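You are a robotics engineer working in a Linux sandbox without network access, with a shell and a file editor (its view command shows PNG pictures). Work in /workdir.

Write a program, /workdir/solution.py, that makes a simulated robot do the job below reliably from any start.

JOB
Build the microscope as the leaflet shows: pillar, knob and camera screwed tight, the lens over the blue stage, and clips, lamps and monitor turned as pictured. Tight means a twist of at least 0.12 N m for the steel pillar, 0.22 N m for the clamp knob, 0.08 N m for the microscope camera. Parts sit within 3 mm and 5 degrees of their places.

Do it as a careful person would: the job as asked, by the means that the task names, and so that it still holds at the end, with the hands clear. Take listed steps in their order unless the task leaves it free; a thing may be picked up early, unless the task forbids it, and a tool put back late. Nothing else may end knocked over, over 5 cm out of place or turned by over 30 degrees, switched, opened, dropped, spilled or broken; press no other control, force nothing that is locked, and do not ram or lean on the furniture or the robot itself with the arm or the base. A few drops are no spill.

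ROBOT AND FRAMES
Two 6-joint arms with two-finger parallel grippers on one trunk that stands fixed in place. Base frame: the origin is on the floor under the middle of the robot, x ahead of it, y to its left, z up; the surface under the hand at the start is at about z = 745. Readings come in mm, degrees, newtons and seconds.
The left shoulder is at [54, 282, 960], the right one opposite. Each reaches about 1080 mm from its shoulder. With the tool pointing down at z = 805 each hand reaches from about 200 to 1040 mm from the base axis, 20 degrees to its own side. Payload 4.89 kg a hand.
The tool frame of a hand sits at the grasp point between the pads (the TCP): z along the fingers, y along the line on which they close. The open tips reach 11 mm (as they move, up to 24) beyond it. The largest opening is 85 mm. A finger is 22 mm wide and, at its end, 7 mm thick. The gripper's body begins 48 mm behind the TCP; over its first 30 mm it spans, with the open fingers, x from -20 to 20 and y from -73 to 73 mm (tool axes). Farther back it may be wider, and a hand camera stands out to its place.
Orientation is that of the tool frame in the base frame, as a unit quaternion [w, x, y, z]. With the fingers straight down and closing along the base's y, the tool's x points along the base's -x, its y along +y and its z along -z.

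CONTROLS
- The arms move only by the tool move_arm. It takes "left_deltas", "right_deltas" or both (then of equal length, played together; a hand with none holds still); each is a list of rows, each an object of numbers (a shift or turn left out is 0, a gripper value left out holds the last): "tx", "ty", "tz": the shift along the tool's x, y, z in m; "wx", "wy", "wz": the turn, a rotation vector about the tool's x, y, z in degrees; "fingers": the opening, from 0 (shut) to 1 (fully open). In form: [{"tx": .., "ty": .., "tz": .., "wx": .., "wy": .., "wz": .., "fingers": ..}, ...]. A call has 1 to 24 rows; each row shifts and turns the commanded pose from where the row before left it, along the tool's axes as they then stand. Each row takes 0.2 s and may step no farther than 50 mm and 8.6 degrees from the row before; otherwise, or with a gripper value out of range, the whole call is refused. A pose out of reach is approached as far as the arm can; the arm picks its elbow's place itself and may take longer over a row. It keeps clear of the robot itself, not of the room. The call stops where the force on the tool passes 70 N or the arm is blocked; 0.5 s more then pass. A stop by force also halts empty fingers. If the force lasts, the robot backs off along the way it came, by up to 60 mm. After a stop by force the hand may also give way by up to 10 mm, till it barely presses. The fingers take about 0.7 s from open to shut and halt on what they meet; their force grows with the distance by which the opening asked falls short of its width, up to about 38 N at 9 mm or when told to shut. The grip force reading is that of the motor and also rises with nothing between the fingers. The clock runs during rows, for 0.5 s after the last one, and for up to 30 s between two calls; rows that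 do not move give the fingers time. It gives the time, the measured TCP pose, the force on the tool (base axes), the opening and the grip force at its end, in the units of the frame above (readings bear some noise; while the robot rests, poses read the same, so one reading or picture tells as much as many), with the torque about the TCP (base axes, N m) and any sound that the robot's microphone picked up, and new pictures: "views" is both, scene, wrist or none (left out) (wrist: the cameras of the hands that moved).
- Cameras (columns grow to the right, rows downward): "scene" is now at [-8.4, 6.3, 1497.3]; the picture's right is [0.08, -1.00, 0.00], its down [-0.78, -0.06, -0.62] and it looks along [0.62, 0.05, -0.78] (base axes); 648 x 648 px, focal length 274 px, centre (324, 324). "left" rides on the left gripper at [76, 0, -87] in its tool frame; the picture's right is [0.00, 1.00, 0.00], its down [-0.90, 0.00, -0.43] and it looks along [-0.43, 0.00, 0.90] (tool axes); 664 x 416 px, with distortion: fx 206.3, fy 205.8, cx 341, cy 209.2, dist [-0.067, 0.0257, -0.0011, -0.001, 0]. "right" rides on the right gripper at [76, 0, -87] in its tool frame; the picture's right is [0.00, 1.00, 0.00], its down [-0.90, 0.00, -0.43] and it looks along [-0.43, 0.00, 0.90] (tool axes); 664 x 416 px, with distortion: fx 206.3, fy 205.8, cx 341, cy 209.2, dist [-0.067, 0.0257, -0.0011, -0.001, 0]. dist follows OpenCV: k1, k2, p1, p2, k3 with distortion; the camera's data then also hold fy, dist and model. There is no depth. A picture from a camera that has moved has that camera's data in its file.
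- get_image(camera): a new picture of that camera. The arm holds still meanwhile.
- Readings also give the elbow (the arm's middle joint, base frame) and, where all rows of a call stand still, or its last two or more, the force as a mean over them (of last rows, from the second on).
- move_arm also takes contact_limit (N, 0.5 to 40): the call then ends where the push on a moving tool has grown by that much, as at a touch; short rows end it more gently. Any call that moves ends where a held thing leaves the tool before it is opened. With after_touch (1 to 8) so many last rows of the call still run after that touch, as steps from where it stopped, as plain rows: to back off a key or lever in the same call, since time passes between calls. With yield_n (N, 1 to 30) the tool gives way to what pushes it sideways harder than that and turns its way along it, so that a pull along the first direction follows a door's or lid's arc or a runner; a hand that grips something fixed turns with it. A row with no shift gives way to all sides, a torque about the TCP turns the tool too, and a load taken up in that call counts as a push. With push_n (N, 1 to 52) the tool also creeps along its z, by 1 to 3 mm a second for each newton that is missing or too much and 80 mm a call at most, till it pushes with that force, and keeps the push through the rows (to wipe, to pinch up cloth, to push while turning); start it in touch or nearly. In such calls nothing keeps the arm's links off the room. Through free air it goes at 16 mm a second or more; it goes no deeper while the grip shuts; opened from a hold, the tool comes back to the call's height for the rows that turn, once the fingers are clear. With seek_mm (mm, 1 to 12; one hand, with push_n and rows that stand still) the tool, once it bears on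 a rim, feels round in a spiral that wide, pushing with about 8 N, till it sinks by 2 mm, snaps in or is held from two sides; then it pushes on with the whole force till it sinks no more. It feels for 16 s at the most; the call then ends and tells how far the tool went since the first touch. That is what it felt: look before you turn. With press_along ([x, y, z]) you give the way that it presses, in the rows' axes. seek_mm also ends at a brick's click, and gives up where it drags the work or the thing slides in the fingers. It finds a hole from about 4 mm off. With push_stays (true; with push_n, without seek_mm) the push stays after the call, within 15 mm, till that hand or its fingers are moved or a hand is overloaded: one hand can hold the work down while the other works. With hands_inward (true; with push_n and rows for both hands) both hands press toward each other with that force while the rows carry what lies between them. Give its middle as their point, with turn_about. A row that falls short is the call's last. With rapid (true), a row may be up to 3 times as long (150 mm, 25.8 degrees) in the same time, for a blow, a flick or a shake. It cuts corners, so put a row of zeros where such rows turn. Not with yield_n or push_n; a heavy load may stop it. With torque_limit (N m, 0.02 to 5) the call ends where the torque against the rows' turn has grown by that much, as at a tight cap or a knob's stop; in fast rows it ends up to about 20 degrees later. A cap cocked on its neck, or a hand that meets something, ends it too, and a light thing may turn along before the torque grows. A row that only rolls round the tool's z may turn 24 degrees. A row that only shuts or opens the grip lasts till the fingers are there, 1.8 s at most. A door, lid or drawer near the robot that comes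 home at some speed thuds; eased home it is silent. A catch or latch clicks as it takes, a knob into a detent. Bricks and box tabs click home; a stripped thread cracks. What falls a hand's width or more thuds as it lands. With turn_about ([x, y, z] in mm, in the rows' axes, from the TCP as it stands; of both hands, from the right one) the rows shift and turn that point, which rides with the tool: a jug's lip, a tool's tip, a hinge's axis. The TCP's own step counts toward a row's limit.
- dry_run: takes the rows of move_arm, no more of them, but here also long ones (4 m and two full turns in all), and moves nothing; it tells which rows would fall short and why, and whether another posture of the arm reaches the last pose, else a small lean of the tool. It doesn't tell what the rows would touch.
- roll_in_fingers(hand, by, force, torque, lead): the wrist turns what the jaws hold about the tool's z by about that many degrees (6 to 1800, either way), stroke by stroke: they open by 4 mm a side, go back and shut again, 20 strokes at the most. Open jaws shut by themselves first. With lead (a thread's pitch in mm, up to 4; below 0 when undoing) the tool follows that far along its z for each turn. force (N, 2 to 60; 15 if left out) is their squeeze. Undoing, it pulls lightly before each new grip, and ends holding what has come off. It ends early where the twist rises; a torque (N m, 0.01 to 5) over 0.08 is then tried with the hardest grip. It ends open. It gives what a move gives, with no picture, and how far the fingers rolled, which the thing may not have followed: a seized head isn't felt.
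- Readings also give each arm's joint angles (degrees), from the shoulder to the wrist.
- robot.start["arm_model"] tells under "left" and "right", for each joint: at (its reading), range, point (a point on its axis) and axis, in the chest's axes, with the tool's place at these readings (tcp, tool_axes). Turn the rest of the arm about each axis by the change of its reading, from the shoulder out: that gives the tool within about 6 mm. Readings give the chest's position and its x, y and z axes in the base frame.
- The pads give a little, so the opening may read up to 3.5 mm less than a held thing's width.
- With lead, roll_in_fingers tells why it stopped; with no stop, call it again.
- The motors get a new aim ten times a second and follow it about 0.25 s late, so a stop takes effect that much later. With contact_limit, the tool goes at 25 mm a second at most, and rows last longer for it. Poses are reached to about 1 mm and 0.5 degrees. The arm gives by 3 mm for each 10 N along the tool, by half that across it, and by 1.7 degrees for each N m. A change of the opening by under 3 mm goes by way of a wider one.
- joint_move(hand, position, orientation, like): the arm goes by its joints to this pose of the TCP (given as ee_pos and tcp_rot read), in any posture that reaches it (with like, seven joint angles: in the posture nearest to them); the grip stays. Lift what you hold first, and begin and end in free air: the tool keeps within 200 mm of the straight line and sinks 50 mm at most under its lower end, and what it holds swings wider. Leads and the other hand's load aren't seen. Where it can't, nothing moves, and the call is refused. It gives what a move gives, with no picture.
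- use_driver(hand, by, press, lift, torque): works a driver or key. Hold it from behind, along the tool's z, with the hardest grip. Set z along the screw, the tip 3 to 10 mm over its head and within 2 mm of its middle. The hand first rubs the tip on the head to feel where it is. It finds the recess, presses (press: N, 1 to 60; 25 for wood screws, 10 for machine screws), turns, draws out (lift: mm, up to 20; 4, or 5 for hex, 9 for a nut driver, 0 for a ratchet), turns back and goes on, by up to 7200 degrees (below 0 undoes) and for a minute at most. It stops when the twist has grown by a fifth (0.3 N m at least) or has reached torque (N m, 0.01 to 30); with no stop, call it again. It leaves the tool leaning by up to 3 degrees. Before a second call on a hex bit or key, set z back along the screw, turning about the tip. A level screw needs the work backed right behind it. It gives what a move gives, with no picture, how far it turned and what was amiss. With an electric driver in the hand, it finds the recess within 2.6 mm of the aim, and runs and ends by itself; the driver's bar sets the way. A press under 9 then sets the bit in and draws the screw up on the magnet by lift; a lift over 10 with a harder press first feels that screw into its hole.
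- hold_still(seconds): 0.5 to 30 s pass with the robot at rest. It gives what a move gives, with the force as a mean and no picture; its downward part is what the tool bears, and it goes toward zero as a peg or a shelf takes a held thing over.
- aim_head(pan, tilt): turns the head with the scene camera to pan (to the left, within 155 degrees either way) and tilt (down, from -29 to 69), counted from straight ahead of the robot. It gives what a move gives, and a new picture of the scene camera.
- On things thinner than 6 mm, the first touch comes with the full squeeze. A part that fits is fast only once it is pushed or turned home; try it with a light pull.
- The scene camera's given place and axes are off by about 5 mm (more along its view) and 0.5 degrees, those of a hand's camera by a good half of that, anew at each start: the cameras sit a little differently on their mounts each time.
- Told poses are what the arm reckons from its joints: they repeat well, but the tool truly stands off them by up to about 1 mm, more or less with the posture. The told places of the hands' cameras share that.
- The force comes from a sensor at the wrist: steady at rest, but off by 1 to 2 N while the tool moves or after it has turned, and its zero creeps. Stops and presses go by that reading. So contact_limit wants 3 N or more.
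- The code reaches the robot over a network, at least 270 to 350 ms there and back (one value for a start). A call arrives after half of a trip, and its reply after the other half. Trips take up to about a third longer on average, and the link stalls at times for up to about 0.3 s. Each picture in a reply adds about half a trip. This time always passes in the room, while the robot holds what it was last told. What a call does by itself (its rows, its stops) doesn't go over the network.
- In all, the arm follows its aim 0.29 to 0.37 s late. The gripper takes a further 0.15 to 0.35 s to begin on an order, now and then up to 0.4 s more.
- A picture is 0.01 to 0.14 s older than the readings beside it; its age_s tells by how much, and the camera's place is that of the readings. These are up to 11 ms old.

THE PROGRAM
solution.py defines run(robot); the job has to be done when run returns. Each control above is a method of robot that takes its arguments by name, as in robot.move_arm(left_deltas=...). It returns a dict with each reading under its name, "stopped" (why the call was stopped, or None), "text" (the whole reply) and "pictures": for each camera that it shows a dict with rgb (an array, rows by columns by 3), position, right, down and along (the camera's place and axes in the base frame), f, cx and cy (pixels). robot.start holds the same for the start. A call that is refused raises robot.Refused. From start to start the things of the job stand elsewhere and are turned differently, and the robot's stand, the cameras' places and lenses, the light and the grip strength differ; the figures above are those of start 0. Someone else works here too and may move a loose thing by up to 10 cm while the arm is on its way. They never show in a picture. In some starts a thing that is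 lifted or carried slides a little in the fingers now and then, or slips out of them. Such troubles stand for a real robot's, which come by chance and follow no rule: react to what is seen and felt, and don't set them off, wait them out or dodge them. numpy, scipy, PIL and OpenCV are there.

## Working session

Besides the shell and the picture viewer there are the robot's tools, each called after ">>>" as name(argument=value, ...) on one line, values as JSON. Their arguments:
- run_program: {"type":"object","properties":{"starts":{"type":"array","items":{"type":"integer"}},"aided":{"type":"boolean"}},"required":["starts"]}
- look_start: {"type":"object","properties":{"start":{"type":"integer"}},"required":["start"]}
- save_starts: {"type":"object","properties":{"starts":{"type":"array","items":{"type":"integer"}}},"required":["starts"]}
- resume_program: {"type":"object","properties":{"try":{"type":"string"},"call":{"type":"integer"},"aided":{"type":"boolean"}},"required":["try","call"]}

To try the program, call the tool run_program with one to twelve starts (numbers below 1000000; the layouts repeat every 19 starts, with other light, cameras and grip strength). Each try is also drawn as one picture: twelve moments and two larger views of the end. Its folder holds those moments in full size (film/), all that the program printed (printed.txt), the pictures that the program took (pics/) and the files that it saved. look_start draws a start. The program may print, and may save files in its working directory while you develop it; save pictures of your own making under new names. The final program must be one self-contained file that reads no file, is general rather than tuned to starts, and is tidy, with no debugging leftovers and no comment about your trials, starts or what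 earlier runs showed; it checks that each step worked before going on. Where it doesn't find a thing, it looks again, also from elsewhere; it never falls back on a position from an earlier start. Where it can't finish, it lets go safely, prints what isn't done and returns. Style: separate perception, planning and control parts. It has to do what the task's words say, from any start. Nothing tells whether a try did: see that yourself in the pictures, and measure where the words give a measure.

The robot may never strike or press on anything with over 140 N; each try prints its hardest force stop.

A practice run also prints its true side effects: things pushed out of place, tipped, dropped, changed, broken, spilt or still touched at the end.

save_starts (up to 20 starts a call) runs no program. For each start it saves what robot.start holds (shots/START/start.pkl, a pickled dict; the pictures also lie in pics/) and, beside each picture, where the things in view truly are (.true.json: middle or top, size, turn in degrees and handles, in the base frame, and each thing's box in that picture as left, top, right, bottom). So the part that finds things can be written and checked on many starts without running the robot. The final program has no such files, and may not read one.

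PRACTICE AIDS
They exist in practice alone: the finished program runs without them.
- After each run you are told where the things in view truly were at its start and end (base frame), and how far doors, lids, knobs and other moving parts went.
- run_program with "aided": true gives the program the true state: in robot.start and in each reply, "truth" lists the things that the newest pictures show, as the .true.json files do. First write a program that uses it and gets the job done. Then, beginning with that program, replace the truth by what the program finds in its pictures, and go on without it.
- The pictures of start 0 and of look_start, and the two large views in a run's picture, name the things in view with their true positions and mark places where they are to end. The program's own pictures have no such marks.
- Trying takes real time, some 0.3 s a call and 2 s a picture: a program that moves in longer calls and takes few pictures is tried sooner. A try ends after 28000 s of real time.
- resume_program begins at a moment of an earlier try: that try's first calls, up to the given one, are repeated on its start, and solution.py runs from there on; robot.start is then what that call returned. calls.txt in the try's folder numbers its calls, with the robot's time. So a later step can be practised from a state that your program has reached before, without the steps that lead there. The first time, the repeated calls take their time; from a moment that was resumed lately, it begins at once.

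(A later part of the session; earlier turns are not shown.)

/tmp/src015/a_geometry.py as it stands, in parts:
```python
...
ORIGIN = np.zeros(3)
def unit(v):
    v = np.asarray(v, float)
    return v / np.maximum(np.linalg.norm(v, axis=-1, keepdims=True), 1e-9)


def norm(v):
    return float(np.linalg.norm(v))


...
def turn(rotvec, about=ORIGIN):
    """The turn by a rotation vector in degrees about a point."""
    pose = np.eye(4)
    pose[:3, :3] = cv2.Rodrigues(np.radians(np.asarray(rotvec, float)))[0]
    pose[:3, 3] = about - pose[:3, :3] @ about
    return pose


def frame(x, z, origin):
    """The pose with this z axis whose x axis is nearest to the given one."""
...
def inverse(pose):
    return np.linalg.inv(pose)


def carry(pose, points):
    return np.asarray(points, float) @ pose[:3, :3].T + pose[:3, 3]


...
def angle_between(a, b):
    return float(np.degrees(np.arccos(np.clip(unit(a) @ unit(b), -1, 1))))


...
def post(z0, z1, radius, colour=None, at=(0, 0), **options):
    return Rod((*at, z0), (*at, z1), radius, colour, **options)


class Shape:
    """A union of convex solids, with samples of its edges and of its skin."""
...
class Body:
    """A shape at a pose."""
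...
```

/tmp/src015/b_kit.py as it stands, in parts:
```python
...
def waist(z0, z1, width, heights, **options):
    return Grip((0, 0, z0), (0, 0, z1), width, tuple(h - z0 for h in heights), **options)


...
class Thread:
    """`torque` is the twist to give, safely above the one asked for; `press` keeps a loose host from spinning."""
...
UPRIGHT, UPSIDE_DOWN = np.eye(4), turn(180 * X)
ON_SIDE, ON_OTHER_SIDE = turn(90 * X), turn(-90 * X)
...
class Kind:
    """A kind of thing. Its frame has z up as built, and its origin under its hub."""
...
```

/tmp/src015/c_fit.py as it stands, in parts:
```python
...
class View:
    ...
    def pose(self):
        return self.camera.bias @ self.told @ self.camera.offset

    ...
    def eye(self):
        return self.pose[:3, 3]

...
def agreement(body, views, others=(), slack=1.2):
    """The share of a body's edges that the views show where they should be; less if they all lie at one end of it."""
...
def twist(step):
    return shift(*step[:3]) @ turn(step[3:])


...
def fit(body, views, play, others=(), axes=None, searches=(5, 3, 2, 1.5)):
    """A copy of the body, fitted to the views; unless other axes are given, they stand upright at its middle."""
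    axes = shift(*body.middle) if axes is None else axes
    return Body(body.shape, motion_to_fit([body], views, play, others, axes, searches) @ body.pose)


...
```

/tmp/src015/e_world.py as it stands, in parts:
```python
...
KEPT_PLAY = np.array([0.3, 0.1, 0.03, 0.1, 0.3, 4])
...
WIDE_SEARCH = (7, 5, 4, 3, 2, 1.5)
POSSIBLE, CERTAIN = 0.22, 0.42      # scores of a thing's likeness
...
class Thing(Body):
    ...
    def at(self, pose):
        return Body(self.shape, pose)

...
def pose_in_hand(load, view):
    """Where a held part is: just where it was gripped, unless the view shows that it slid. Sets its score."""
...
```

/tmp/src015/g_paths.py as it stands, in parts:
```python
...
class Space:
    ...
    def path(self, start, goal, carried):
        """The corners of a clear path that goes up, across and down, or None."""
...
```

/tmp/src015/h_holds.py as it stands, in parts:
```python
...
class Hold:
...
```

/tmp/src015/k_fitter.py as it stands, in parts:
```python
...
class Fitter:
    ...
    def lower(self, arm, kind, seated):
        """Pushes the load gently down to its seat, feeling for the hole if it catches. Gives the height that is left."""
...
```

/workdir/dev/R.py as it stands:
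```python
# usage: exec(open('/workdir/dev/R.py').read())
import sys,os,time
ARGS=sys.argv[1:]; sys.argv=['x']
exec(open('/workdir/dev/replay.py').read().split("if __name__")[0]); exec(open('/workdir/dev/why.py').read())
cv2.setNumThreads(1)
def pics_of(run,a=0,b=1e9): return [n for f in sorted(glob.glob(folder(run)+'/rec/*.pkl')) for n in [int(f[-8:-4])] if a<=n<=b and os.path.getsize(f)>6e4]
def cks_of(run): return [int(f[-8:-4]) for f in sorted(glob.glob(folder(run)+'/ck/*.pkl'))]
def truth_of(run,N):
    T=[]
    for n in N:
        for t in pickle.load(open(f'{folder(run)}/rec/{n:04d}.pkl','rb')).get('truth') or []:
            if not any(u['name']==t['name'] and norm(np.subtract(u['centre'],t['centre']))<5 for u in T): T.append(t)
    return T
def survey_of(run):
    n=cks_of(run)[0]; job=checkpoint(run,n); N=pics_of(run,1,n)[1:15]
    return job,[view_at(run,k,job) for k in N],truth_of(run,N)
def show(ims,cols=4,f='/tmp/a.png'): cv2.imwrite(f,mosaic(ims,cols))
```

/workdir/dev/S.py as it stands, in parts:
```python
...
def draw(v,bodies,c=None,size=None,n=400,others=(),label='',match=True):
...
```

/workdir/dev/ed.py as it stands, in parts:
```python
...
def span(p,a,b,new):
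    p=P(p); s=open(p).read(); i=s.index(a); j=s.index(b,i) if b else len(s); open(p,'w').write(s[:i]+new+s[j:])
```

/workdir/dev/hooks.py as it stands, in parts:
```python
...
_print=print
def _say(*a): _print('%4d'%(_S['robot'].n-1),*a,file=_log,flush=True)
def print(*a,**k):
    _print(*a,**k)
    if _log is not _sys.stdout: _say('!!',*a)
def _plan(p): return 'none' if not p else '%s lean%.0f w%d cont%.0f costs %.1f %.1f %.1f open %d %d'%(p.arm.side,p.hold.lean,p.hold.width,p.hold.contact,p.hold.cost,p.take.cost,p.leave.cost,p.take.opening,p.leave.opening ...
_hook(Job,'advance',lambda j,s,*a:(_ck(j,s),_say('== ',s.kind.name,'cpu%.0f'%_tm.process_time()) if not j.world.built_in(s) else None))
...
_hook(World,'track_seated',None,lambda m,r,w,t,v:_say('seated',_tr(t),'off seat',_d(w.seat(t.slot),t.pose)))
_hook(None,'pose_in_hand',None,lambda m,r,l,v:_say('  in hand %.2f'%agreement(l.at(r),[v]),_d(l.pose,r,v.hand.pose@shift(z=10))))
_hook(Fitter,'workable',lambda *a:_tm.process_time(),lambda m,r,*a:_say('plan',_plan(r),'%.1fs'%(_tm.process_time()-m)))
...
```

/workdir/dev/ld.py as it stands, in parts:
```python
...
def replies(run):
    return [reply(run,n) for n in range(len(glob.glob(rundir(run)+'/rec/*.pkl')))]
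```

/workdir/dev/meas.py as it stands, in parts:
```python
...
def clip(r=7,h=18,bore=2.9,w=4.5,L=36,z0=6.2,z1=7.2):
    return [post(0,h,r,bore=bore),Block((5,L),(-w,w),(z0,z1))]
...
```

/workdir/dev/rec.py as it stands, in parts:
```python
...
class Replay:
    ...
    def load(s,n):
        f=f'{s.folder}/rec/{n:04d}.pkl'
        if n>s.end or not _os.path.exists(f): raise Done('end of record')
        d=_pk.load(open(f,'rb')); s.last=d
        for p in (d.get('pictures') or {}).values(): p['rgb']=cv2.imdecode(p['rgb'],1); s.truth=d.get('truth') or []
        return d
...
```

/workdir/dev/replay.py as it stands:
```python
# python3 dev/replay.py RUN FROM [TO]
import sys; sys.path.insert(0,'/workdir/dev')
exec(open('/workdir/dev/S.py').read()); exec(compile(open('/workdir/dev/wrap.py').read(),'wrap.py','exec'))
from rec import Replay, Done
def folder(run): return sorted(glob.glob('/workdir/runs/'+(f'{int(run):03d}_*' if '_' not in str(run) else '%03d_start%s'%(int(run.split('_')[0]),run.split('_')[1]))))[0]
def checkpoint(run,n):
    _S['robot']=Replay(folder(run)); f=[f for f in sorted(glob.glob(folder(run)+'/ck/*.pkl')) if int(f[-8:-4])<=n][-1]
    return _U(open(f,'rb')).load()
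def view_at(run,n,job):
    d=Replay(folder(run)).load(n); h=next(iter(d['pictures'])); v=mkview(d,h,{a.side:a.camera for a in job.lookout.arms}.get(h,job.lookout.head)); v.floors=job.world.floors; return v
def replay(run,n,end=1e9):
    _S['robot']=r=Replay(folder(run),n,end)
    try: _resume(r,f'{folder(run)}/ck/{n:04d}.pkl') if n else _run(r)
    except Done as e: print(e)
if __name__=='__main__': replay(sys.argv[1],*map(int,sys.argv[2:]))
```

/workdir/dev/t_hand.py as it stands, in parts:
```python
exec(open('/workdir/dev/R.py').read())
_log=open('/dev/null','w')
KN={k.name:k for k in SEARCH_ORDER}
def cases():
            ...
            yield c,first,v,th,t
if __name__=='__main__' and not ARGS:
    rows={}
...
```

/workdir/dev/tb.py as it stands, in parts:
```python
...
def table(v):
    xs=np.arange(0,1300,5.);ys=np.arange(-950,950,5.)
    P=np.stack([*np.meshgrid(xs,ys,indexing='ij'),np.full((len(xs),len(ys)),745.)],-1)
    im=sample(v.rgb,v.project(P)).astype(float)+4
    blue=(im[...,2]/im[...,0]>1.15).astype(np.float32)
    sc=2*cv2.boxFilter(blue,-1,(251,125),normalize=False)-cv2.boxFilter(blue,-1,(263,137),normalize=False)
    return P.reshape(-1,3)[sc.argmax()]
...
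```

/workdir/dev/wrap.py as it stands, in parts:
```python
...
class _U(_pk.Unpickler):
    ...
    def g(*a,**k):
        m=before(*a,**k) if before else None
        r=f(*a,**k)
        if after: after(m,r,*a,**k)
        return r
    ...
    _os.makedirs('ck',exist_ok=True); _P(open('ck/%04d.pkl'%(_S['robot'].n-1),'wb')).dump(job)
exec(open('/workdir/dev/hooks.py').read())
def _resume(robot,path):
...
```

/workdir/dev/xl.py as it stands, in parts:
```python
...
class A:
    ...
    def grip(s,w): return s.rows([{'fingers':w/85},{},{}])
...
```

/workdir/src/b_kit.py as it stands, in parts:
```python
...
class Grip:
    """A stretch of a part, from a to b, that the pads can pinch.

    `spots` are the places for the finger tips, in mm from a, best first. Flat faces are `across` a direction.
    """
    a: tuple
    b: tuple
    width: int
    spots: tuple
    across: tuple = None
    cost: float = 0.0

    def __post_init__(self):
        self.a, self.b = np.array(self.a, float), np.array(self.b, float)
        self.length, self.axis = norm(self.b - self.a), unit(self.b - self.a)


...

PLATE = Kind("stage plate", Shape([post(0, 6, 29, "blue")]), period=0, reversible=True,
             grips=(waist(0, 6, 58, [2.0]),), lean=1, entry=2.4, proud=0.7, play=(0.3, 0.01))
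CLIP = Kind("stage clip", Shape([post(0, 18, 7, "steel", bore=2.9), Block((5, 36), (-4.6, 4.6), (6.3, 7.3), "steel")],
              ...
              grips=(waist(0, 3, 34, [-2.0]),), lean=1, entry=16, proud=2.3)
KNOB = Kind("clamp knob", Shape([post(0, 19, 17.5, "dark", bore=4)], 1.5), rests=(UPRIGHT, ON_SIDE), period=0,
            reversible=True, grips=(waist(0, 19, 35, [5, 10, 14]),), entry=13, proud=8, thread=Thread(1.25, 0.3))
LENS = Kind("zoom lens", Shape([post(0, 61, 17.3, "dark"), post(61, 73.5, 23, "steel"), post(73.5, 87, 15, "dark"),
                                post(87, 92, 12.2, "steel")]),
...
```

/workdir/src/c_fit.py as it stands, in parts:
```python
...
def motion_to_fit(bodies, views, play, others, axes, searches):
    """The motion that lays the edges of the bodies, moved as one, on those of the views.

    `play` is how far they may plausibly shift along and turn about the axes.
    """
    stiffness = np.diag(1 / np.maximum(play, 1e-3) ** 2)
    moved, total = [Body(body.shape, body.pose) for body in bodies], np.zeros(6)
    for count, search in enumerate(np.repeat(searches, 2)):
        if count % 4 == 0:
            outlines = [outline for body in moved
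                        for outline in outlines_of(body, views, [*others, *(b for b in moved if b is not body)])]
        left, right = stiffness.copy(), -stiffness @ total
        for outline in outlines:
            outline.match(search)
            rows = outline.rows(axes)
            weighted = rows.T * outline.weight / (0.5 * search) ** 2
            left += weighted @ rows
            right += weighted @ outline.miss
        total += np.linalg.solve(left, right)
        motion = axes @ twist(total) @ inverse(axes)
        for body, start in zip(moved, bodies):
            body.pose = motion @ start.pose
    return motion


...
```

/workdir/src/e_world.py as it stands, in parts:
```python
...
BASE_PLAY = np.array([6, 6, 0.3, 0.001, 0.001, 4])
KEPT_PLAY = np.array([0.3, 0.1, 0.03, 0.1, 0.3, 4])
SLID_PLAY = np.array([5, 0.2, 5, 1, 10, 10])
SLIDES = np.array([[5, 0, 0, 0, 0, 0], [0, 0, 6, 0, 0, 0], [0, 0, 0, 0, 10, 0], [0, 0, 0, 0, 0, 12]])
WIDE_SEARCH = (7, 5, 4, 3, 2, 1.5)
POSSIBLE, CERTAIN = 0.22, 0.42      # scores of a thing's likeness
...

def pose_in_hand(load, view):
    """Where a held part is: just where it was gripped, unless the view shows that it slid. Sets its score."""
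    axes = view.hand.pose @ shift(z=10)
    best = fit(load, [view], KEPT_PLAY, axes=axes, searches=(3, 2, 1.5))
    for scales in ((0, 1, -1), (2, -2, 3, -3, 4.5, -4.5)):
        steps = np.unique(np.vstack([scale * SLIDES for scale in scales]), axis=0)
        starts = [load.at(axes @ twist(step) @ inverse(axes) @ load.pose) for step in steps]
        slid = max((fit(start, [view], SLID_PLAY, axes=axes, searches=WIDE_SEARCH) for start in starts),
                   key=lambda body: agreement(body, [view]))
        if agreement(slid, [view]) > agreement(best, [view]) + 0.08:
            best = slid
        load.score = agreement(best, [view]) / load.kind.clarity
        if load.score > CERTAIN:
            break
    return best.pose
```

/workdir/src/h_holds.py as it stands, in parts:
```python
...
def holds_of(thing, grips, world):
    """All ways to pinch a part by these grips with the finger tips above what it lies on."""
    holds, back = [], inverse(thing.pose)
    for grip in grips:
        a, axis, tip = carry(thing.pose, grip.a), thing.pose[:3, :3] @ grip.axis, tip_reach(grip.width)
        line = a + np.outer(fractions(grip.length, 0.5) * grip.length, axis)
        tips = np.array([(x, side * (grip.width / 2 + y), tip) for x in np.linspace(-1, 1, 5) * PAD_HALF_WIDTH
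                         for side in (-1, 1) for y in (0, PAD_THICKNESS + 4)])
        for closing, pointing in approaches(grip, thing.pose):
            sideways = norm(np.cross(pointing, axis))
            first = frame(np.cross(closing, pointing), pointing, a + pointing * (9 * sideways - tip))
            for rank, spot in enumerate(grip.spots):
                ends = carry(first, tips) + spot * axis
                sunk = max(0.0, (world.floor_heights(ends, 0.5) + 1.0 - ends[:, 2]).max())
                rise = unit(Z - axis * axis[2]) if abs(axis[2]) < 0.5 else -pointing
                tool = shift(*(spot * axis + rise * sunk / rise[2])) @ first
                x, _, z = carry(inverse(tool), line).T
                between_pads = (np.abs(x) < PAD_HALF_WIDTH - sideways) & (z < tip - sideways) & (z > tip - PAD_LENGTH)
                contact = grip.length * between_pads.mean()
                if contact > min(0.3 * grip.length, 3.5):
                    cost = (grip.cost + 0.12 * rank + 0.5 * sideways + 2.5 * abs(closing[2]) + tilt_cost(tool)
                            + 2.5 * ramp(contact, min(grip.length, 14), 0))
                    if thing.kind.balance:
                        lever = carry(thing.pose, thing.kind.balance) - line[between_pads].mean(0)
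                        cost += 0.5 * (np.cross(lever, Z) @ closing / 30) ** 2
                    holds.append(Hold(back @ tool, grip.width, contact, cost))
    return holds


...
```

View /tmp/a.png

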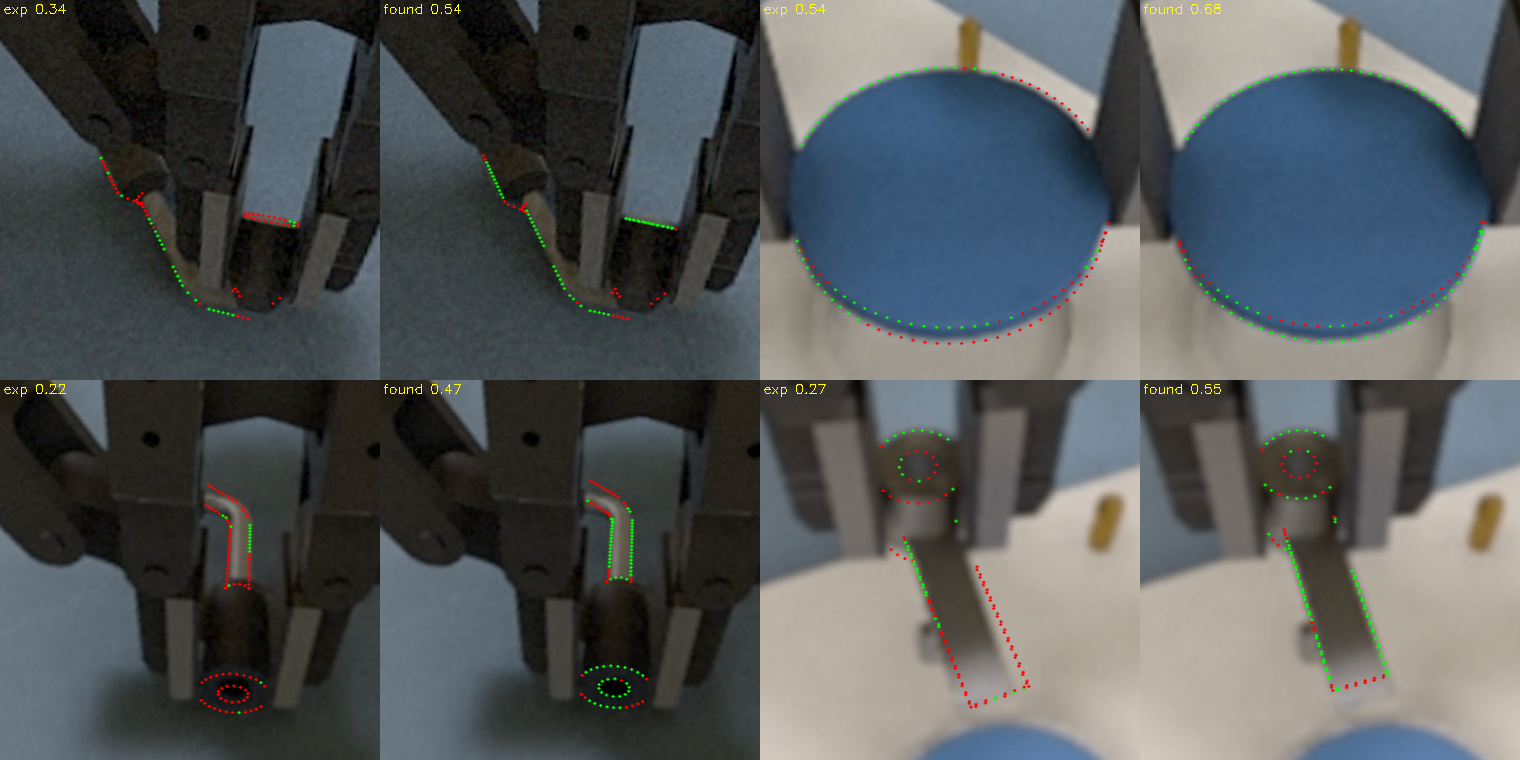

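```bash
cd /workdir && export OMP_NUM_THREADS=1 && python3 - <<'E'
import sys; sys.path.insert(0,'/workdir/dev'); from ed import *
span('b','KNOB = Kind(','LENS = Kind(','''KNOB = Kind("clamp knob", Shape([post(0, 5.4, 11, "dark", bore=4, rims="a"), post(5.4, 19, 17.2, "dark", bore=4)], 1.5),
            rests=(UPRIGHT, ON_SIDE, UPSIDE_DOWN), period=0, grips=(waist(5.4, 19, 35, [5, 10, 14, 18]),),
            entry=13, proud=8, thread=Thread(1.25, 0.3), twins=(turn(180 * X, 9.5 * Z),))
''')
sub('c','''    `play` is how far they may plausibly shift along and turn about the axes.
    """
    stiffness = np.diag(1 / np.maximum(play, 1e-3) ** 2)
''','''    `play` is how far they may plausibly shift along and turn about each axis, or else rows of such motions.
    """
    play = np.diag(play) if np.ndim(play) == 1 else play
    stiffness = np.linalg.inv(play.T @ play + 1e-6 * np.eye(6))
''')
span('e','KEPT_PLAY =','WIDE_SEARCH =','''KEPT_PLAY = np.diag([0.2, 0.1, 0.03, 0.1, 0.3, 4])
SWINGS = np.diag([0, 0, 0, 0, 10, 12])[4:]
''')
span('e','def pose_in_hand',None,'''def pose_in_hand(load, grip, view):
    """Where a held part is: just where it was gripped, unless the view shows that it slid. Sets its score.

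    One view hardly tells distance, so only slides downward and across the line of sight are tried.
    """
    axis, end, hand = load.pose[:3, :3] @ grip.axis, carry(load.pose, grip.a), view.hand.pose
    pinch = end + axis * np.clip((carry(hand, 12 * Z) - end) @ axis, 0, grip.length)
    axes = frame(np.cross(hand[:3, 1], axis), axis, pinch)
    down, across = (np.r_[5 * unit(way @ axes[:3, :3] * [1, 0, 1]), ORIGIN]
                    for way in (-Z, np.cross(pinch - view.eye, hand[:3, 1])))

    def slid(step, way):
        start = load.at(axes @ twist(step) @ inverse(axes) @ load.pose)
        return fit(start, [view], np.vstack([KEPT_PLAY, SWINGS, way]), axes=axes, searches=WIDE_SEARCH)

    def merit(body):
        moved = carry(body.pose @ inverse(load.pose), pinch) - pinch
        swung = angle_between(body.pose[:3, :3] @ grip.axis, axis)
        oddness = 0.025 * norm(moved * [1, 1, 0.2 if moved[2] < 0 else 1]) + 0.012 * swung
        return agreement(body, [view]) - min(oddness, 0.15)

    best = fit(load, [view], KEPT_PLAY, axes=axes, searches=(3, 2, 1.5))
    for scales in ((0.1, 1, -1), (2, -2, 3, -3, 4.5, -4.5)):
        tried = [slid(scale * step, way) for scale in scales
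                 for step, way in ((down, down), (across, across), *((spin, across) for spin in SWINGS))]
        best = max([best] + tried, key=lambda body: merit(body) + 0.04 * (body is best))
        load.score = agreement(best, [view]) / load.kind.clarity
        if load.score > CERTAIN:
            break
    return best.pose
''')
sub('h','''    width: int
    contact: float      # the length of the part that lies between the pads
    cost: float

''','''    grip: Grip
    cost: float

    @property
    def width(self):
        return self.grip.width

''')
sub('h','Hold(back @ tool, grip.width, contact, cost)','Hold(back @ tool, grip, cost)')
sub('k','pose_in_hand(load, view)','pose_in_hand(load, arm.hold.grip, view)')
sub('/workdir/dev/hooks.py',"w%d cont%.0f costs","w%d costs"); sub('/workdir/dev/hooks.py',"p.hold.contact,","")
sub('/workdir/dev/hooks.py',"lambda m,r,l,v:_say('  in hand","lambda m,r,l,g,v:_say('  in hand")
span('/workdir/dev/t_hand.py',"if __name__",None,'''def grip_of(th,v):
    p=carry(inverse(th.pose)@v.hand.pose,12*Z)
    return min(th.kind.grips,key=lambda g:norm(g.a+g.axis*np.clip((p-g.a)@g.axis,0,g.length)-p))
if __name__=='__main__' and not ARGS:
    rows={}; t0=time.time()
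    for c,first,v,th,t in cases():
        if not first or t is None: continue
        R=v.hand.pose[:3,:3]; p=pose_in_hand(th,grip_of(th,v),v)
        rows.setdefault(c['kind'],[]).append((c['run'],c['n'],(t['centre']-th.middle)@R,(t['centre']-th.at(p).middle)@R,t['tilt'],angle_between(th.pose[:3,2],Z),angle_between(p[:3,2],Z),th.score))
    for k,rs in rows.items():
        _print(k,'rms',np.sqrt(np.mean([r[3]**2 for r in rs],0)),'scores',np.round(100*np.percentile([r[7] for r in rs],[0,25,50])))
        for r in rs:
            if norm(r[2]-r[3])>1.0 or norm(r[3])>2.4 or abs(r[4]-r[6])>2.5: _print('  ',r[0],r[1],'true-exp',r[2],'true-found',r[3],'tilt %d %.0f %.0f sc %.2f'%r[4:])
    _print(time.time()-t0)
''')
E
cat > /tmp/k3.py <<'E'
import sys; sys.argv=['x','no']
exec(open('/workdir/dev/t_hand.py').read())
C=[(v,th) for c,first,v,th,t in cases() if first and 'plate' in c['kind']]
for r,h in ((29,6),(28.75,6),(28.5,6),(28.25,6),(29,5),(28.5,5),(28.5,4)):
    sh=Shape([post(6-h,6,r,'blue')])
    _print(r,h,np.round([100*agreement(fit(Body(sh,th.pose),[v],[1,1,.001,.001,.001,.001]),[v]) for v,th in C]))
E
python3 /tmp/k3.py;  python3 dev/t_hand.py
```

```text
29 6 [53. 52. 57. 58. 49. 59. 41. 59.]
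28.75 6 [62. 61. 65. 66. 63. 67. 54. 67.]
28.5 6 [67. 67. 66. 66. 67. 67. 63. 65.]
28.25 6 [60. 63. 58. 59. 60. 63. 63. 60.]
29 5 [62. 60. 67. 65. 57. 68. 49. 67.]
28.5 5 [66. 73. 69. 69. 68. 68. 67. 66.]
28.5 4 [61. 71. 61. 63. 62. 61. 66. 58.]Traceback (most recent call last):
  File "/workdir/dev/t_hand.py", line 21, in <module>
    R=v.hand.pose[:3,:3]; p=pose_in_hand(th,grip_of(th,v),v)
                            ~~~~~~~~~~~~^^^^^^^^^^^^^^^^^^^^
  File "wrap.py", line 36, in g
  File "<string>", line 15, in <lambda>
  File "<string>", line 3, in _say
AttributeError: 'NoneType' object has no attribute 'n'
```

```bash
cd /workdir && export OMP_NUM_THREADS=1 && python3 - <<'E'
import sys; sys.path.insert(0,'/workdir/dev'); from ed import *
sub('b','post(0, 6, 29, "blue")','post(0, 5.8, 28.5, "blue")')
sub('b','waist(0, 6, 58, [2.0])','waist(0, 6, 57, [2.0])')
sub('/workdir/dev/t_hand.py',"_log=open('/dev/null','w')","_say=lambda *a:0")
E
grep -h "pinch 58" runs/015*/trace.txt | head -3; python3 dev/t_hand.py
```

```text
  56 pinch 58 57.6 [-0.1  0.1  3.4]
  47 pinch 58 58.1 [0.  0.2 0.6]
  47 pinch 58 57.1 [1.  0.1 0.4]
stage plate rms [0.7 0.8 0.5] scores [64. 65. 65.]
stage clip rms [0.9 0.9 0.8] scores [42. 47. 51.]
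   15_38 141 true-exp [-1.4  2.3  0.5] true-found [-1.4  2.3  0.6] tilt 1 0 0 sc 0.55
   15_39 79 true-exp [-0.4  1.5  0. ] true-found [-0.6  0.4  0. ] tilt 0 0 0 sc 0.50
   15_39 111 true-exp [-0.5 -0.9  1.7] true-found [-0.5 -0.6  1.7] tilt 5 0 0 sc 0.47
   15_40 79 true-exp [ 0.5  1.9 -0.2] true-found [ 1.1  0.7 -0.2] tilt 1 0 0 sc 0.49
   15_40 141 true-exp [-1.3  0.7  1.3] true-found [-1.6  0.8  2.1] tilt 1 0 2 sc 0.43
   15_40 165 true-exp [ 1.1  0.5 -0.1] true-found [ 0.8  1.5 -0.1] tilt 0 0 0 sc 0.58
   15_43 80 true-exp [-2.8  0.  -1.3] true-found [-0.5  0.2  1.1] tilt 5 0 5 sc 0.54
   15_44 115 true-exp [ 0.3 -0.1 -0. ] true-found [ 0.4  0.9 -0. ] tilt 0 0 0 sc 0.45
spot lamp rms [1.2 0.6 1.3] scores [40. 49. 54.]
   15_38 234 true-exp [ 0.5  0.4 -0.8] true-found [-0.8  0.5  1. ] tilt 0 0 3 sc 0.50
   15_38 291 true-exp [0.1 0.3 0.3] true-found [ 0.6  0.8 -1.3] tilt 99 99 97 sc 0.47
   15_38 328 true-exp [-1.2 -1.2 -1.3] true-found [-1.5 -1.1  0.1] tilt 1 0 3 sc 0.55
   15_39 225 true-exp [ 0.4 -0.5 -1.5] true-found [ 1.4 -0.6 -0.8] tilt 1 0 0 sc 0.54
   15_40 195 true-exp [-1.3 -1.7  0.2] true-found [-0.3 -1.1 -2.9] tilt 91 90 92 sc 0.49
   15_41 165 true-exp [1.  0.1 0.4] true-found [2.  0.2 1. ] tilt 1 0 0 sc 0.52
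   15_42 273 true-exp [-0.4  0.2 -2.5] true-found [ 1.4 -0.  -4. ] tilt 4 0 3 sc 0.40
   15_43 302 true-exp [-0.6  1.3 -0.8] true-found [ 0.3  1.1 -0.2] tilt 1 0 1 sc 0.54
   15_43 352 true-exp [-0.6 -0.1  1.4] true-found [ 0.5  0.1 -1.6] tilt 1 0 1 sc 0.59
   15_45 198 true-exp [ 0.2 -0.4 -0.5] true-found [ 1.2 -0.2  0.1] tilt 0 0 0 sc 0.58
steel pillar rms [0.7 0.4 0.3] scores [37. 40. 43.]
spacer sleeve rms [1.3 0.9 1.8] scores [47. 52. 56.]
   15_39 334 true-exp [-4.7  0.8 12.7] true-found [-0.1  0.8 -1.2] tilt 1 0 1 sc 0.56
   15_41 308 true-exp [ 1.4  0.6 -4.8] true-found [ 1.8  0.7 -4.1] tilt 0 0 1 sc 0.58
   15_45 290 true-exp [ 4.1  0.6 -0.4] true-found [ 2.9  0.7 -2.6] tilt 0 0 3 sc 0.77
focus arm rms [0.8 0.7 0.4] scores [56. 60. 60.]
   15_38 452 true-exp [-0.8 -0.5  0.9] true-found [ 0.1 -1.   0.8] tilt 0 0 0 sc 0.56
   15_39 365 true-exp [1.  0.7 3.6] true-found [0.8 0.5 0. ] tilt 1 0 1 sc 0.59
   15_45 342 true-exp [-0.8 -0.1  0.9] true-found [-1.2 -0.1 -0.1] tilt 0 0 0 sc 0.60
brass washer rms [0.6 0.7 0.6] scores [47. 53. 54.]
clamp knob rms [0.7 0.5 0.6] scores [50. 54. 58.]
zoom lens rms [0.1 0.2 0.4] scores [50. 50. 50.]
microscope camera rms [0.2 0.2 0.4] scores [66. 66. 66.]
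small monitor rms [0.5 0.4 0.8] scores [67. 67. 67.]
28.41931962966919
```

```bash
cd /workdir && export OMP_NUM_THREADS=1 && grep -n -A22 "==  brass washer" runs/015_start38/trace.txt | head -26 | cut -c1-200; cat > /tmp/k4.py <<'E'
exec(open('/workdir/dev/R.py').read())
run='15_38'; job=checkpoint(run,480); ims=[]
_print(job.world.table.pose)
for n in pics_of(run,470,560):
    T=[t for t in truth_of(run,[n]) if 'washer' in t['name']]
    v=view_at(run,n,job)
    if T and n>478 and len(ims)<4 and norm(v.eye-T[0]['centre'])<450:
        _print(n,T[0]); ims.append(draw(v,[],c=T[0]['centre'],size=200,n=380,label=str(n)))
show(ims,4)
E
python3 /tmp/k4.py | cut -c1-200
```

```text
156: 466 ==  brass washer cpu93
157- 470 examine  brass washer sc0.72 tilt2 err[-2.1  1.4  3.8] truetilt0
158- 472 plan left lean0 w34 cont3 costs 0.0 0.0 0.0 open 46 46 0.1s
159- 476 confirm  brass washer sc0.48 tilt2 err[-1.3  0.8  3. ] truetilt0 [ 0.8 -0.6 -0.8 0. 0. 0. ]
160- 481 pinch 34 34.1 [-0.5 -0.3  0.1]
161- 484 !! Mishap: the brass washer slipped out of the fingers.
162- 489   MOVED brass washer [-97.  77.  -3.] yaw -153.0 tilt 0 90
163- 492 stock missing ['brass washer']
164- 501 stock missing ['brass washer']
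165- 510 stock missing ['brass washer']
166- 519 stock missing ['brass washer']
167- 528 stock missing ['brass washer']
168- 537 stock missing ['brass washer']
169- 546 stock missing ['brass washer']
170: 546 ==  brass washer cpu105
171- 546 SURVEY
172- 563   track base 0.71 [-0.4 -0.2 2.5 0. 0. 0. ]
173- 580   track base 0.72 [-0.1 0. 0.4 0. 0. 0. ]
174- 580 stock  small monitor sc0.61 tilt0 err[-0.8  0.6 -0.1] truetilt0 dyaw-0.3;  microscope camera sc0.58 tilt90 err[-0.7 -0.   0.1] truetilt90;  zoom lens sc0.54 tilt0 err[-0.5 -0.2  0.7] truetilt
175- 589 stock missing ['brass washer']
176- 599 stock missing ['brass washer']
177- 608 stock missing ['brass washer']
178- 618 stock missing ['brass washer']
179- 618 !! Mishap: no brass washer is to be seen.
180: 619 ==  brass washer cpu128
181- 619 SURVEY
[[  1.    0.   -0.  561. ]
 [ -0.    1.    0.   45.3]
 [  0.   -0.    1.  745. ]
 [  0.    0.    0.    1. ]]
489 {'name': 'brass washer', 'centre': [273.0, 342.0, 761.0], 'size': [34.0, 32.0, 3.0], 'yaw': 117.0, 'tilt': 90, 'foot_top_z': [738.0, 784.0]}
492 {'name': 'brass washer', 'centre': [273.0, 342.0, 761.0], 'size': [34.0, 32.0, 3.0], 'yaw': 117.0, 'tilt': 90, 'foot_top_z': [738.0, 784.0]}
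495 {'name': 'brass washer', 'centre': [273.0, 342.0, 761.0], 'size': [34.0, 32.0, 3.0], 'yaw': 117.0, 'tilt': 90, 'foot_top_z': [738.0, 784.0]}
497 {'name': 'brass washer', 'centre': [273.0, 342.0, 761.0], 'size': [34.0, 32.0, 3.0], 'yaw': 117.0, 'tilt': 90, 'foot_top_z': [738.0, 784.0]}
```

View /tmp/a.png

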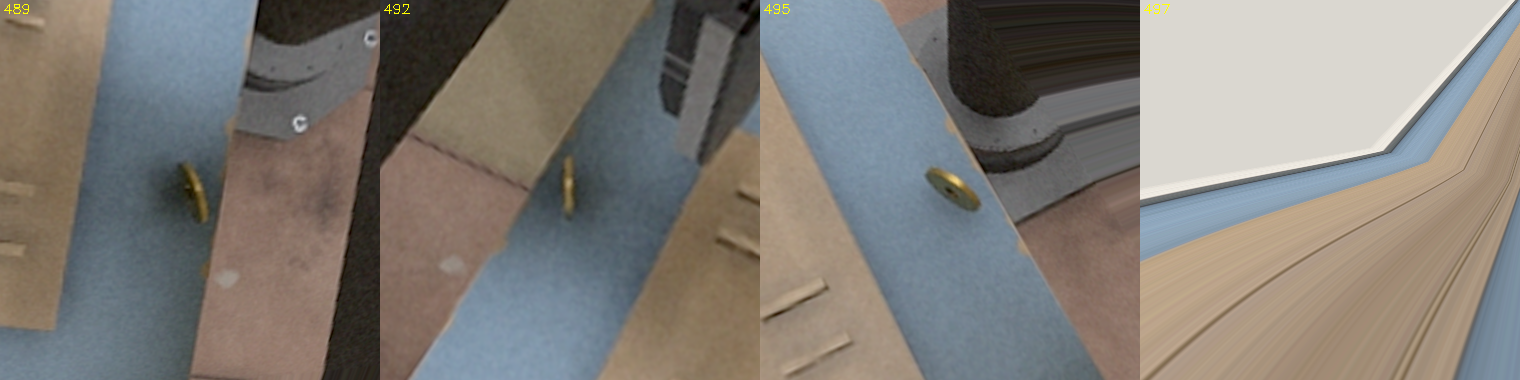

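```bash
cd /workdir && export OMP_NUM_THREADS=1 && grep -h -B3 -A4 "slipped" runs/015_start4[03]/trace.txt runs/014*/trace.txt | cut -c1-150; cat > /tmp/k5.py <<'E'
exec(open('/workdir/dev/R.py').read())
import re
for run in ('15_38','15_40','15_43','14_46','14_50','14_52'):
    for l in open(folder(run)+'/trace.txt'):
        if 'slipped' in l:
            n=int(l.split()[0])
            for k in range(n-3,n+1):
                d=Replay(folder(run)).load(k); kw=d['call'][1]; h=[a for a in kw if 'deltas' in a][0]; s=h[:-7]
                _print(run,k,len(kw[h]),d['clock'],d[s+'_ee_pos'],d[s+'_opening'],d['stopped'],[x for x in d['text'].split('\n') if 'sound' in x.lower() or 'thud' in x])
E
python3 /tmp/k5.py | cut -c1-260
```

```text
  98 plan left lean0 w14 cont13 costs 0.2 0.0 0.0 open 26 26 0.4s
 101 confirm  stage clip sc0.63 tilt0 err[ 0.3 -1.5 -0. ] truetilt0 dyaw0.0 [-0. -0.1 0. 0. -0. -0.1]
 106 pinch 14 13.6 [0.  0.6 0. ]
 108 !! Mishap: the stage clip slipped out of the fingers.
 113   MOVED stage clip [  1. -22. -13.] yaw -8.0 tilt 0 90
 116 stock  stage clip sc0.30 tilt90 err[3.7 0.8 0.9] truetilt90; missing []
 121 examine  stage clip sc0.34 tilt90 err[ 0.4 -1.3  1. ] truetilt90
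 121 ==  stage clip cpu43
--
 453 plan left lean15 w30 cont14 costs 0.2 0.0 0.0 open 42 42 0.7s
 456 confirm  spacer sleeve sc0.79 tilt0 err[-0.1  0.1 -0.4] truetilt0 [ 0.2 0.1 -0.3 0. -0. 0. ]
 461 pinch 30 30.0 [0.4 0.1 0.4]
 464 !! Mishap: the spacer sleeve slipped out of the fingers.
 471 stock  spacer sleeve sc0.56 tilt0 err[-0.   0.  -0.4] truetilt0; missing []
 471 ==  spacer sleeve cpu80
 473 examine  spacer sleeve sc0.49 tilt0 err[-0.3 -0.3 -0.2] truetilt0
 475 plan left lean15 w30 cont14 costs 0.2 0.0 0.0 open 42 42 1.2s
15_38 481 1 1536.7 [369.7, 264.4, 787.1] 34.1 None []
15_38 482 12 1540.2 [369.7, 264.5, 810.3] 34.1 None []
15_38 483 22 1543.2 [368.9, 264.0, 980.9] 23.5 stopped in row 11 (left hand): the held thing left the tool; the commanded pose is now the measured one ['heard: thud']
15_38 484 4 1545.0 [368.9, 264.0, 981.0] 22.4 None []
15_40 105 5 317.3 [436.2, 205.6, 783.9] 13.6 None []
15_40 106 1 318.5 [436.2, 205.6, 783.9] 13.6 None []
15_40 107 12 321.9 [436.3, 205.3, 807.6] 2.7 stopped in row 12 (left hand): the held thing left the tool; the commanded pose is now the measured one []
15_40 108 4 323.8 [436.3, 205.3, 807.6] 2.7 None []
15_43 461 1 1437.5 [667.3, 42.2, 842.3] 30.0 None []
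15_43 462 12 1441.0 [667.3, 42.9, 866.4] 30.0 None []
15_43 463 19 1444.0 [667.2, 42.6, 1048.5] 18.2 stopped in row 11 (left hand): the held thing left the tool; the commanded pose is now the measured one []
15_43 464 4 1445.8 [667.0, 42.6, 1048.3] 18.2 None []
```

```bash
cd /workdir && grep -m2 -B5 -A3 "out of reach" runs/015_start42/trace.txt | cut -c1-170; grep -m1 -B12 -A1 "out of reach" runs/015_start42/replies.txt | grep -i "####\|reach\|ee_pos\|joint\|tcp_rot" | cut -c1-300; echo; grep -m2 -B12 "no clear path" runs/015_start44/trace.txt | cut -c1-170; echo; grep -A22 "==  microscope camera" runs/015_start45/trace.txt | tail -14 | cut -c1-170; grep -A3 "roll_in" runs/015_start45/replies.txt | grep -v "^--" | tail -12 | cut -c1-260
```

```text
 571 plan left lean135 w35 cont13 costs 1.5 0.0 0.0 open 47 47 1.9s
 575 confirm  clamp knob sc0.15 tilt79 err[  64.8   24.5 -112.4] truetilt178 [ 0.4 -0.7 0. -0. 0. -0.3]
 581 stock  clamp knob sc0.37 tilt90 err[-120.4 -480.4 -131.5] truetilt178; missing []
 588 examine  clamp knob sc0.04 tilt90 err[-119.5 -480.3 -131.5] truetilt178
 588 stock  clamp knob sc0.26 tilt90 err[-189.1 -382.3 -131.6] truetilt178; missing []
 589 !! Mishap: a pose was out of reach.
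 590 ==  clamp knob cpu146
 591 !! Mishap: a pose was out of reach.
 592 ==  clamp knob cpu147
 593 !! Mishap: a pose was out of reach.
 594 ==  clamp knob cpu147
left_joint angles: [-26.4, -22.0, 0.0, 121.9, 99.9, 89.9, -26.3]
right_ee_pos: [274.1, -364.3, 852.0]
right_tcp_rot: [-0.001, 0.769, -0.639, 0.0]
right_joint angles: [-23.0, -37.9, 0.0, 158.8, 121.0, 89.9, -123.6]
right hand out of reach, approached as far as the arm can: row 8 (row 8: the arm would meet the robot's body; short by 3.0 mm and 1.0 degrees)
right joints allow a turn about the tool's z of: [90.0, -50.0]

 117   track base 0.49 [ 0.2 -0.5 -0.1 -0. -0. 0. ]
 119   touch 15.5 short [ 1.6 -5.3  5.8]
 120   SEEK [ -1.    3.6 -14. ]
 120 lowered -0.0 force [ 1.6 -5.   6.7]
 126 seated  stage clip sc0.55 tilt0 err[-0.5 -0.4  0.2] truetilt0 dyaw-0.0 off seat [ 0.1 -0.2 0.2 -0.1 -0. 1. ]
 126 ==  spot lamp cpu42
 132 examine  spot lamp sc0.53 tilt96 err[-0.2  1.2  0.2] truetilt100
 134 plan none 0.6s
 136 plan left lean150 w16 cont19 costs 1.1 0.0 0.0 open 28 28 2.8s
 140 confirm  spot lamp sc0.56 tilt96 err[-0.2  1.2  0.1] truetilt100 [-0. 0. -0.1 0. 0. 0.1]
 145 pinch 16 16.8 [0.3 0.2 0.1]
 146 set down
 146 !! Mishap: there is no clear path.
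 147 ==  spot lamp cpu49
 147 UNLOAD
 147 set down
 147 !! Mishap: there is no clear path.

 537 lowered 2.4 force [-0.2  0.1  2.9]
 544 seated  microscope camera sc0.79 tilt2 err[-1.  -0.8 -0.7] truetilt0 dyaw-0.3 off seat [-1.2 0.3 2.6 1.2 -1.3 30.4]
 546 plan right lean0 w44 cont24 costs 0.1 0.0 0.0 open 56 56 0.1s
 549   track microscope camera 0.78 [ 0.2 0.1 0. 0.1 0. -0.1]
 553 roll False 720.0 [ 0.2 -2.2  3.1]
 554 roll False 533.0 [-0.2 -0.3  4.1]
 556 pinch 44 44.7 [-1.1  0.2  2.8]
 557 twist 0.41
 558 twist 0.37
 559 twist 0.37
 561 !! Mishap: there is no clear path.
 568 seated  microscope camera sc0.78 tilt1 err[ 0.1  0.1 -1.5] truetilt0 dyaw-0.1 off seat [ -0.2 -1.2 -0. -0.8 -1. 138.6]
 568 ==  small monitor cpu104
 572 examine  small monitor sc0.60 tilt0 err[-0.5  0.3 -0.4] truetilt0 dyaw0.1
#### 468 roll_in_fingers {'hand': 'right', 'by': 720, 'force': 30, 'torque': 0.3, 'lead': 1.25}
clock: 1613.4
left_ee_pos: [413.0, 437.3, 1044.4]
left_tcp_rot: [-0.001, 0.002, 1.0, 0.002]
#### 553 roll_in_fingers {'hand': 'right', 'by': 720, 'force': 30, 'torque': 0.14, 'lead': 0.8}
clock: 1898.0
left_ee_pos: [413.0, 437.3, 1044.4]
left_tcp_rot: [-0.001, 0.002, 1.0, 0.002]
#### 554 roll_in_fingers {'hand': 'right', 'by': 720, 'force': 30, 'torque': 0.14, 'lead': 0.8}
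clock: 1959.6
left_ee_pos: [413.0, 437.3, 1044.4]
left_tcp_rot: [-0.001, 0.002, 1.0, 0.002]
```

```bash
cd /workdir && python3 - <<'E'
import re
for run,N in (('015_start45',(552,553,554,556,557,559)),):
    t=open(f'/workdir/runs/{run}/replies.txt').read().split('#### ')[1:]
    for n in N:
        print(' | '.join(l for l in t[n].split('\n') if not l.startswith(('left','chest','head','right_elbow','right_joint'))) [:620])
E
for r in 46 50 52; do grep -A20 "==  microscope camera" runs/014_start$r/trace.txt | grep "roll\|twist\|lowered"; done
```

```text
552 move_arm {'right_deltas': '8 rows', 'contact_limit': 4} | clock: 1850.1 | right_ee_pos: [497.9, 30.6, 955.7] | right_tcp_rot: [-0.014, 0.817, -0.577, -0.002] | right_wrist_force: [-0.1, -0.1, -0.2] | right_torque: [0.01, -0.01, 0.0] | right_opening: 56.1 | right_grasp_force: 0.0 | right joints allow a turn about the tool's z of: [250.0, -90.0] | 
553 roll_in_fingers {'hand': 'right', 'by': 720, 'force': 30, 'torque': 0.14, 'lead': 0.8} | clock: 1898.0 | right_ee_pos: [498.1, 28.4, 958.8] | right_tcp_rot: [-0.001, 0.577, 0.816, 0.018] | right_wrist_force: [-5.8, 3.7, -0.7] | right_mean force: [-5.75, 3.73, -0.94] | right_torque: [-0.73, -0.76, 0.15] | right_opening: 66.0 | right_grasp_force: 0.1 | fingers rolled: 720.0 | strokes: 5 | 
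554 roll_in_fingers {'hand': 'right', 'by': 720, 'force': 30, 'torque': 0.14, 'lead': 0.8} | clock: 1959.6 | right_ee_pos: [497.9, 28.1, 962.9] | right_tcp_rot: [-0.004, 0.847, 0.532, 0.013] | right_wrist_force: [-6.8, 4.4, -1.1] | right_mean force: [-6.6, 4.79, -0.64] | right_torque: [-0.88, -0.88, 0.19] | right_opening: 65.1 | right_grasp_force: 0.0 | fingers rolled: 533.0 | strokes: 6 | 
556 move_arm {'right_deltas': '1 rows'} | clock: 1963.3 | right_ee_pos: [497.9, 28.2, 963.2] | right_tcp_rot: [-0.005, 0.847, 0.532, 0.013] | right_wrist_force: [-7.9, 4.6, 1.7] | right_mean force: [-7.98, 4.45, 1.67] | right_torque: [-0.94, -0.93, 0.15] | right_opening: 44.7 | right_grasp_force: 34.7 | right joints allow a turn about the tool's z of: [20.0, -320.0] | 
557 move_arm {'right_deltas': '10 rows', 'push_n': 14, 'push_stays': True} | clock: 1966.3 | right_ee_pos: [497.5, 29.5, 962.8] | right_tcp_rot: [-0.008, 0.908, 0.419, 0.013] | right_wrist_force: [-12.0, 5.7, 14.5] | right_still pressing with: 14 | right_torque: [-1.06, -0.78, 0.41] | right_opening: 44.1 | right_grasp_force: 33.1 | right joints allow a turn about the tool's z of: [10.0, -340.0] | 
559 move_arm {'right_deltas': '10 rows', 'push_n': 14, 'push_stays': True} | clock: 1970.2 | right_ee_pos: [497.9, 28.5, 963.4] | right_tcp_rot: [-0.015, 0.946, 0.323, 0.01] | right_wrist_force: [-13.9, 10.6, 14.6] | right_still pressing with: 14 | right_torque: [-0.85, -0.68, 0.37] | right_opening: 44.1 | right_grasp_force: 33.0 | right hand out of reach, approached as far as the arm can: row 1 (row 1: joint 6 at its end (1 is at the shoulder); short by 0.0 mm and 1.0 degrees) | right joints allow a turn about the tool's z of: [0.0, -350.0] | 
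```

```bash
cd /workdir && cat > dev/calls.py <<'E'
import sys,pickle,glob
run,a,b=sys.argv[1],int(sys.argv[2]),int(sys.argv[3])
f='/workdir/runs/%03d_start%s'%(int(run.split('_')[0]),run.split('_')[1])
for n in range(a,b+1):
    d=pickle.load(open(f'{f}/rec/{n:04d}.pkl','rb')); name,kw=d['call']
    h=kw.get('hand') or next((k[:-7] for k in kw if 'deltas' in k),None)
    o={k:(len(v) if 'deltas' in k else v) for k,v in kw.items() if k not in('hand','press_along')}
    if h+'_ee_pos' in d if h else 0: print(n,name[:4],*o.values(),'t%.0f'%d['clock'],d[h+'_ee_pos'],'F',d[h+'_wrist_force'],'M',d[h+'_torque'],'o',d[h+'_opening'],'j6',d[h+'_joint angles'][-1],d.get('fingers rolled',''),(d['stopped'] or '')[:70],*[l[:110] for l in d['text'].split('\n') if 'heard' in l or 'reach' in l or 'felt' in l])
    else: print(n,name,d['text'][:100].replace('\n',' '))
E
python3 dev/calls.py 15_45 559 566; python3 dev/calls.py 15_45 421 426; grep -l "lead': 0.8" runs/*/replies.txt; grep -h -A22 "lead': 0.8" runs/00*/replies.txt runs/010*/replies.txt | grep "####\|ee_pos\|wrist_force\|rolled\|stop" | cut -c1-110 | head -40
```

```text
559 move 10 14 True t1970 [497.9, 28.5, 963.4] F [-13.9, 10.6, 14.6] M [-0.85, -0.68, 0.37] o 44.1 j6 175.0   right hand out of reach, approached as far as the arm can: row 1 (row 1: joint 6 at its end (1 is at the shoul
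560 move 2 t1972 [499.9, 25.8, 956.3] F [-7.6, 5.1, -1.1] M [-0.99, -0.98, 0.22] o 62.4 j6 175.4  
561 move 10 t1975 [499.1, 24.6, 996.1] F [-7.4, 5.3, -1.2] M [-1.02, -0.95, 0.19] o 62.4 j6 175.4  
562 move 24 t1982 [497.8, 28.4, 992.6] F [-2.8, 2.3, -0.5] M [-0.45, -0.36, 0.08] o 62.4 j6 26.2  
563 move 18 t1987 [497.1, 29.6, 989.7] F [0.3, -0.1, -0.4] M [0.02, 0.03, -0.02] o 62.4 j6 -75.9  
564 move 15 t1991 [499.7, 31.7, 1025.6] F [-0.7, 0.3, -0.4] M [-0.06, -0.09, -0.01] o 62.4 j6 -56.1  
565 move 1 wrist t1992 [499.6, 31.7, 1025.7] F [-0.8, 0.1, -0.5] M [-0.04, -0.1, 0.0] o 62.4 j6 -56.1  
566 move 24 t1998 [500.0, 32.0, 1027.0] F [-4.3, 2.6, -0.9] M [-0.55, -0.55, 0.14] o 62.4 j6 59.8  
421 move 8 4 t1315 [596.5, 14.3, 936.8] F [0.3, 0.0, -0.2] M [-0.01, 0.04, 0.01] o 46.8 j6 -65.4  
422 roll 720 30 0.3 1.25 t1362 [597.3, 14.5, 934.5] F [-5.5, 3.9, -0.8] M [-0.77, -0.7, 0.22] o 51.3 j6 114.6 720.0 
423 roll 720 30 0.3 1.25 t1418 [597.3, 14.5, 932.3] F [-5.7, 3.8, -1.0] M [-0.76, -0.73, 0.21] o 51.3 j6 114.6 720.0 
424 roll 720 30 0.3 1.25 t1474 [597.0, 14.5, 929.5] F [-5.2, 3.7, -0.9] M [-0.76, -0.67, 0.22] o 51.3 j6 114.2 720.0 
425 roll 720 30 0.3 1.25 t1488 [597.2, 14.4, 929.6] F [-5.8, 4.2, -1.0] M [-0.85, -0.74, 0.22] o 51.3 j6 131.8 8.0 the twist at the wrist rose to the torque asked for
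426 move 11 t1491 [597.4, 14.7, 969.8] F [-6.1, 4.3, -1.7] M [-0.87, -0.79, 0.21] o 51.3 j6 131.8  
runs/009_start0/replies.txt
runs/015_start45/replies.txt
#### 72 roll_in_fingers {'hand': 'right', 'by': 720, 'force': 30, 'torque': 0.13, 'lead': 0.8}
left_ee_pos: [449.6, 419.5, 999.6]
left_wrist_force: [-0.8, -0.2, 0.7]
right_ee_pos: [445.4, 22.3, 959.5]
right_wrist_force: [-1.6, 2.7, -4.3]
#### 74 roll_in_fingers {'hand': 'right', 'by': 720, 'force': 30, 'torque': 0.13, 'lead': 0.8}
left_ee_pos: [449.6, 419.5, 999.6]
left_wrist_force: [0.1, 0.4, 0.3]
right_ee_pos: [445.7, 22.2, 959.6]
right_wrist_force: [-2.3, 2.5, -3.8]
#### 76 roll_in_fingers {'hand': 'right', 'by': 720, 'force': 30, 'torque': 0.13, 'lead': 0.8}
left_ee_pos: [449.6, 419.5, 999.5]
left_wrist_force: [-0.8, -0.7, 0.5]
right_ee_pos: [446.2, 22.6, 960.6]
right_wrist_force: [-2.2, 2.6, -4.5]
```

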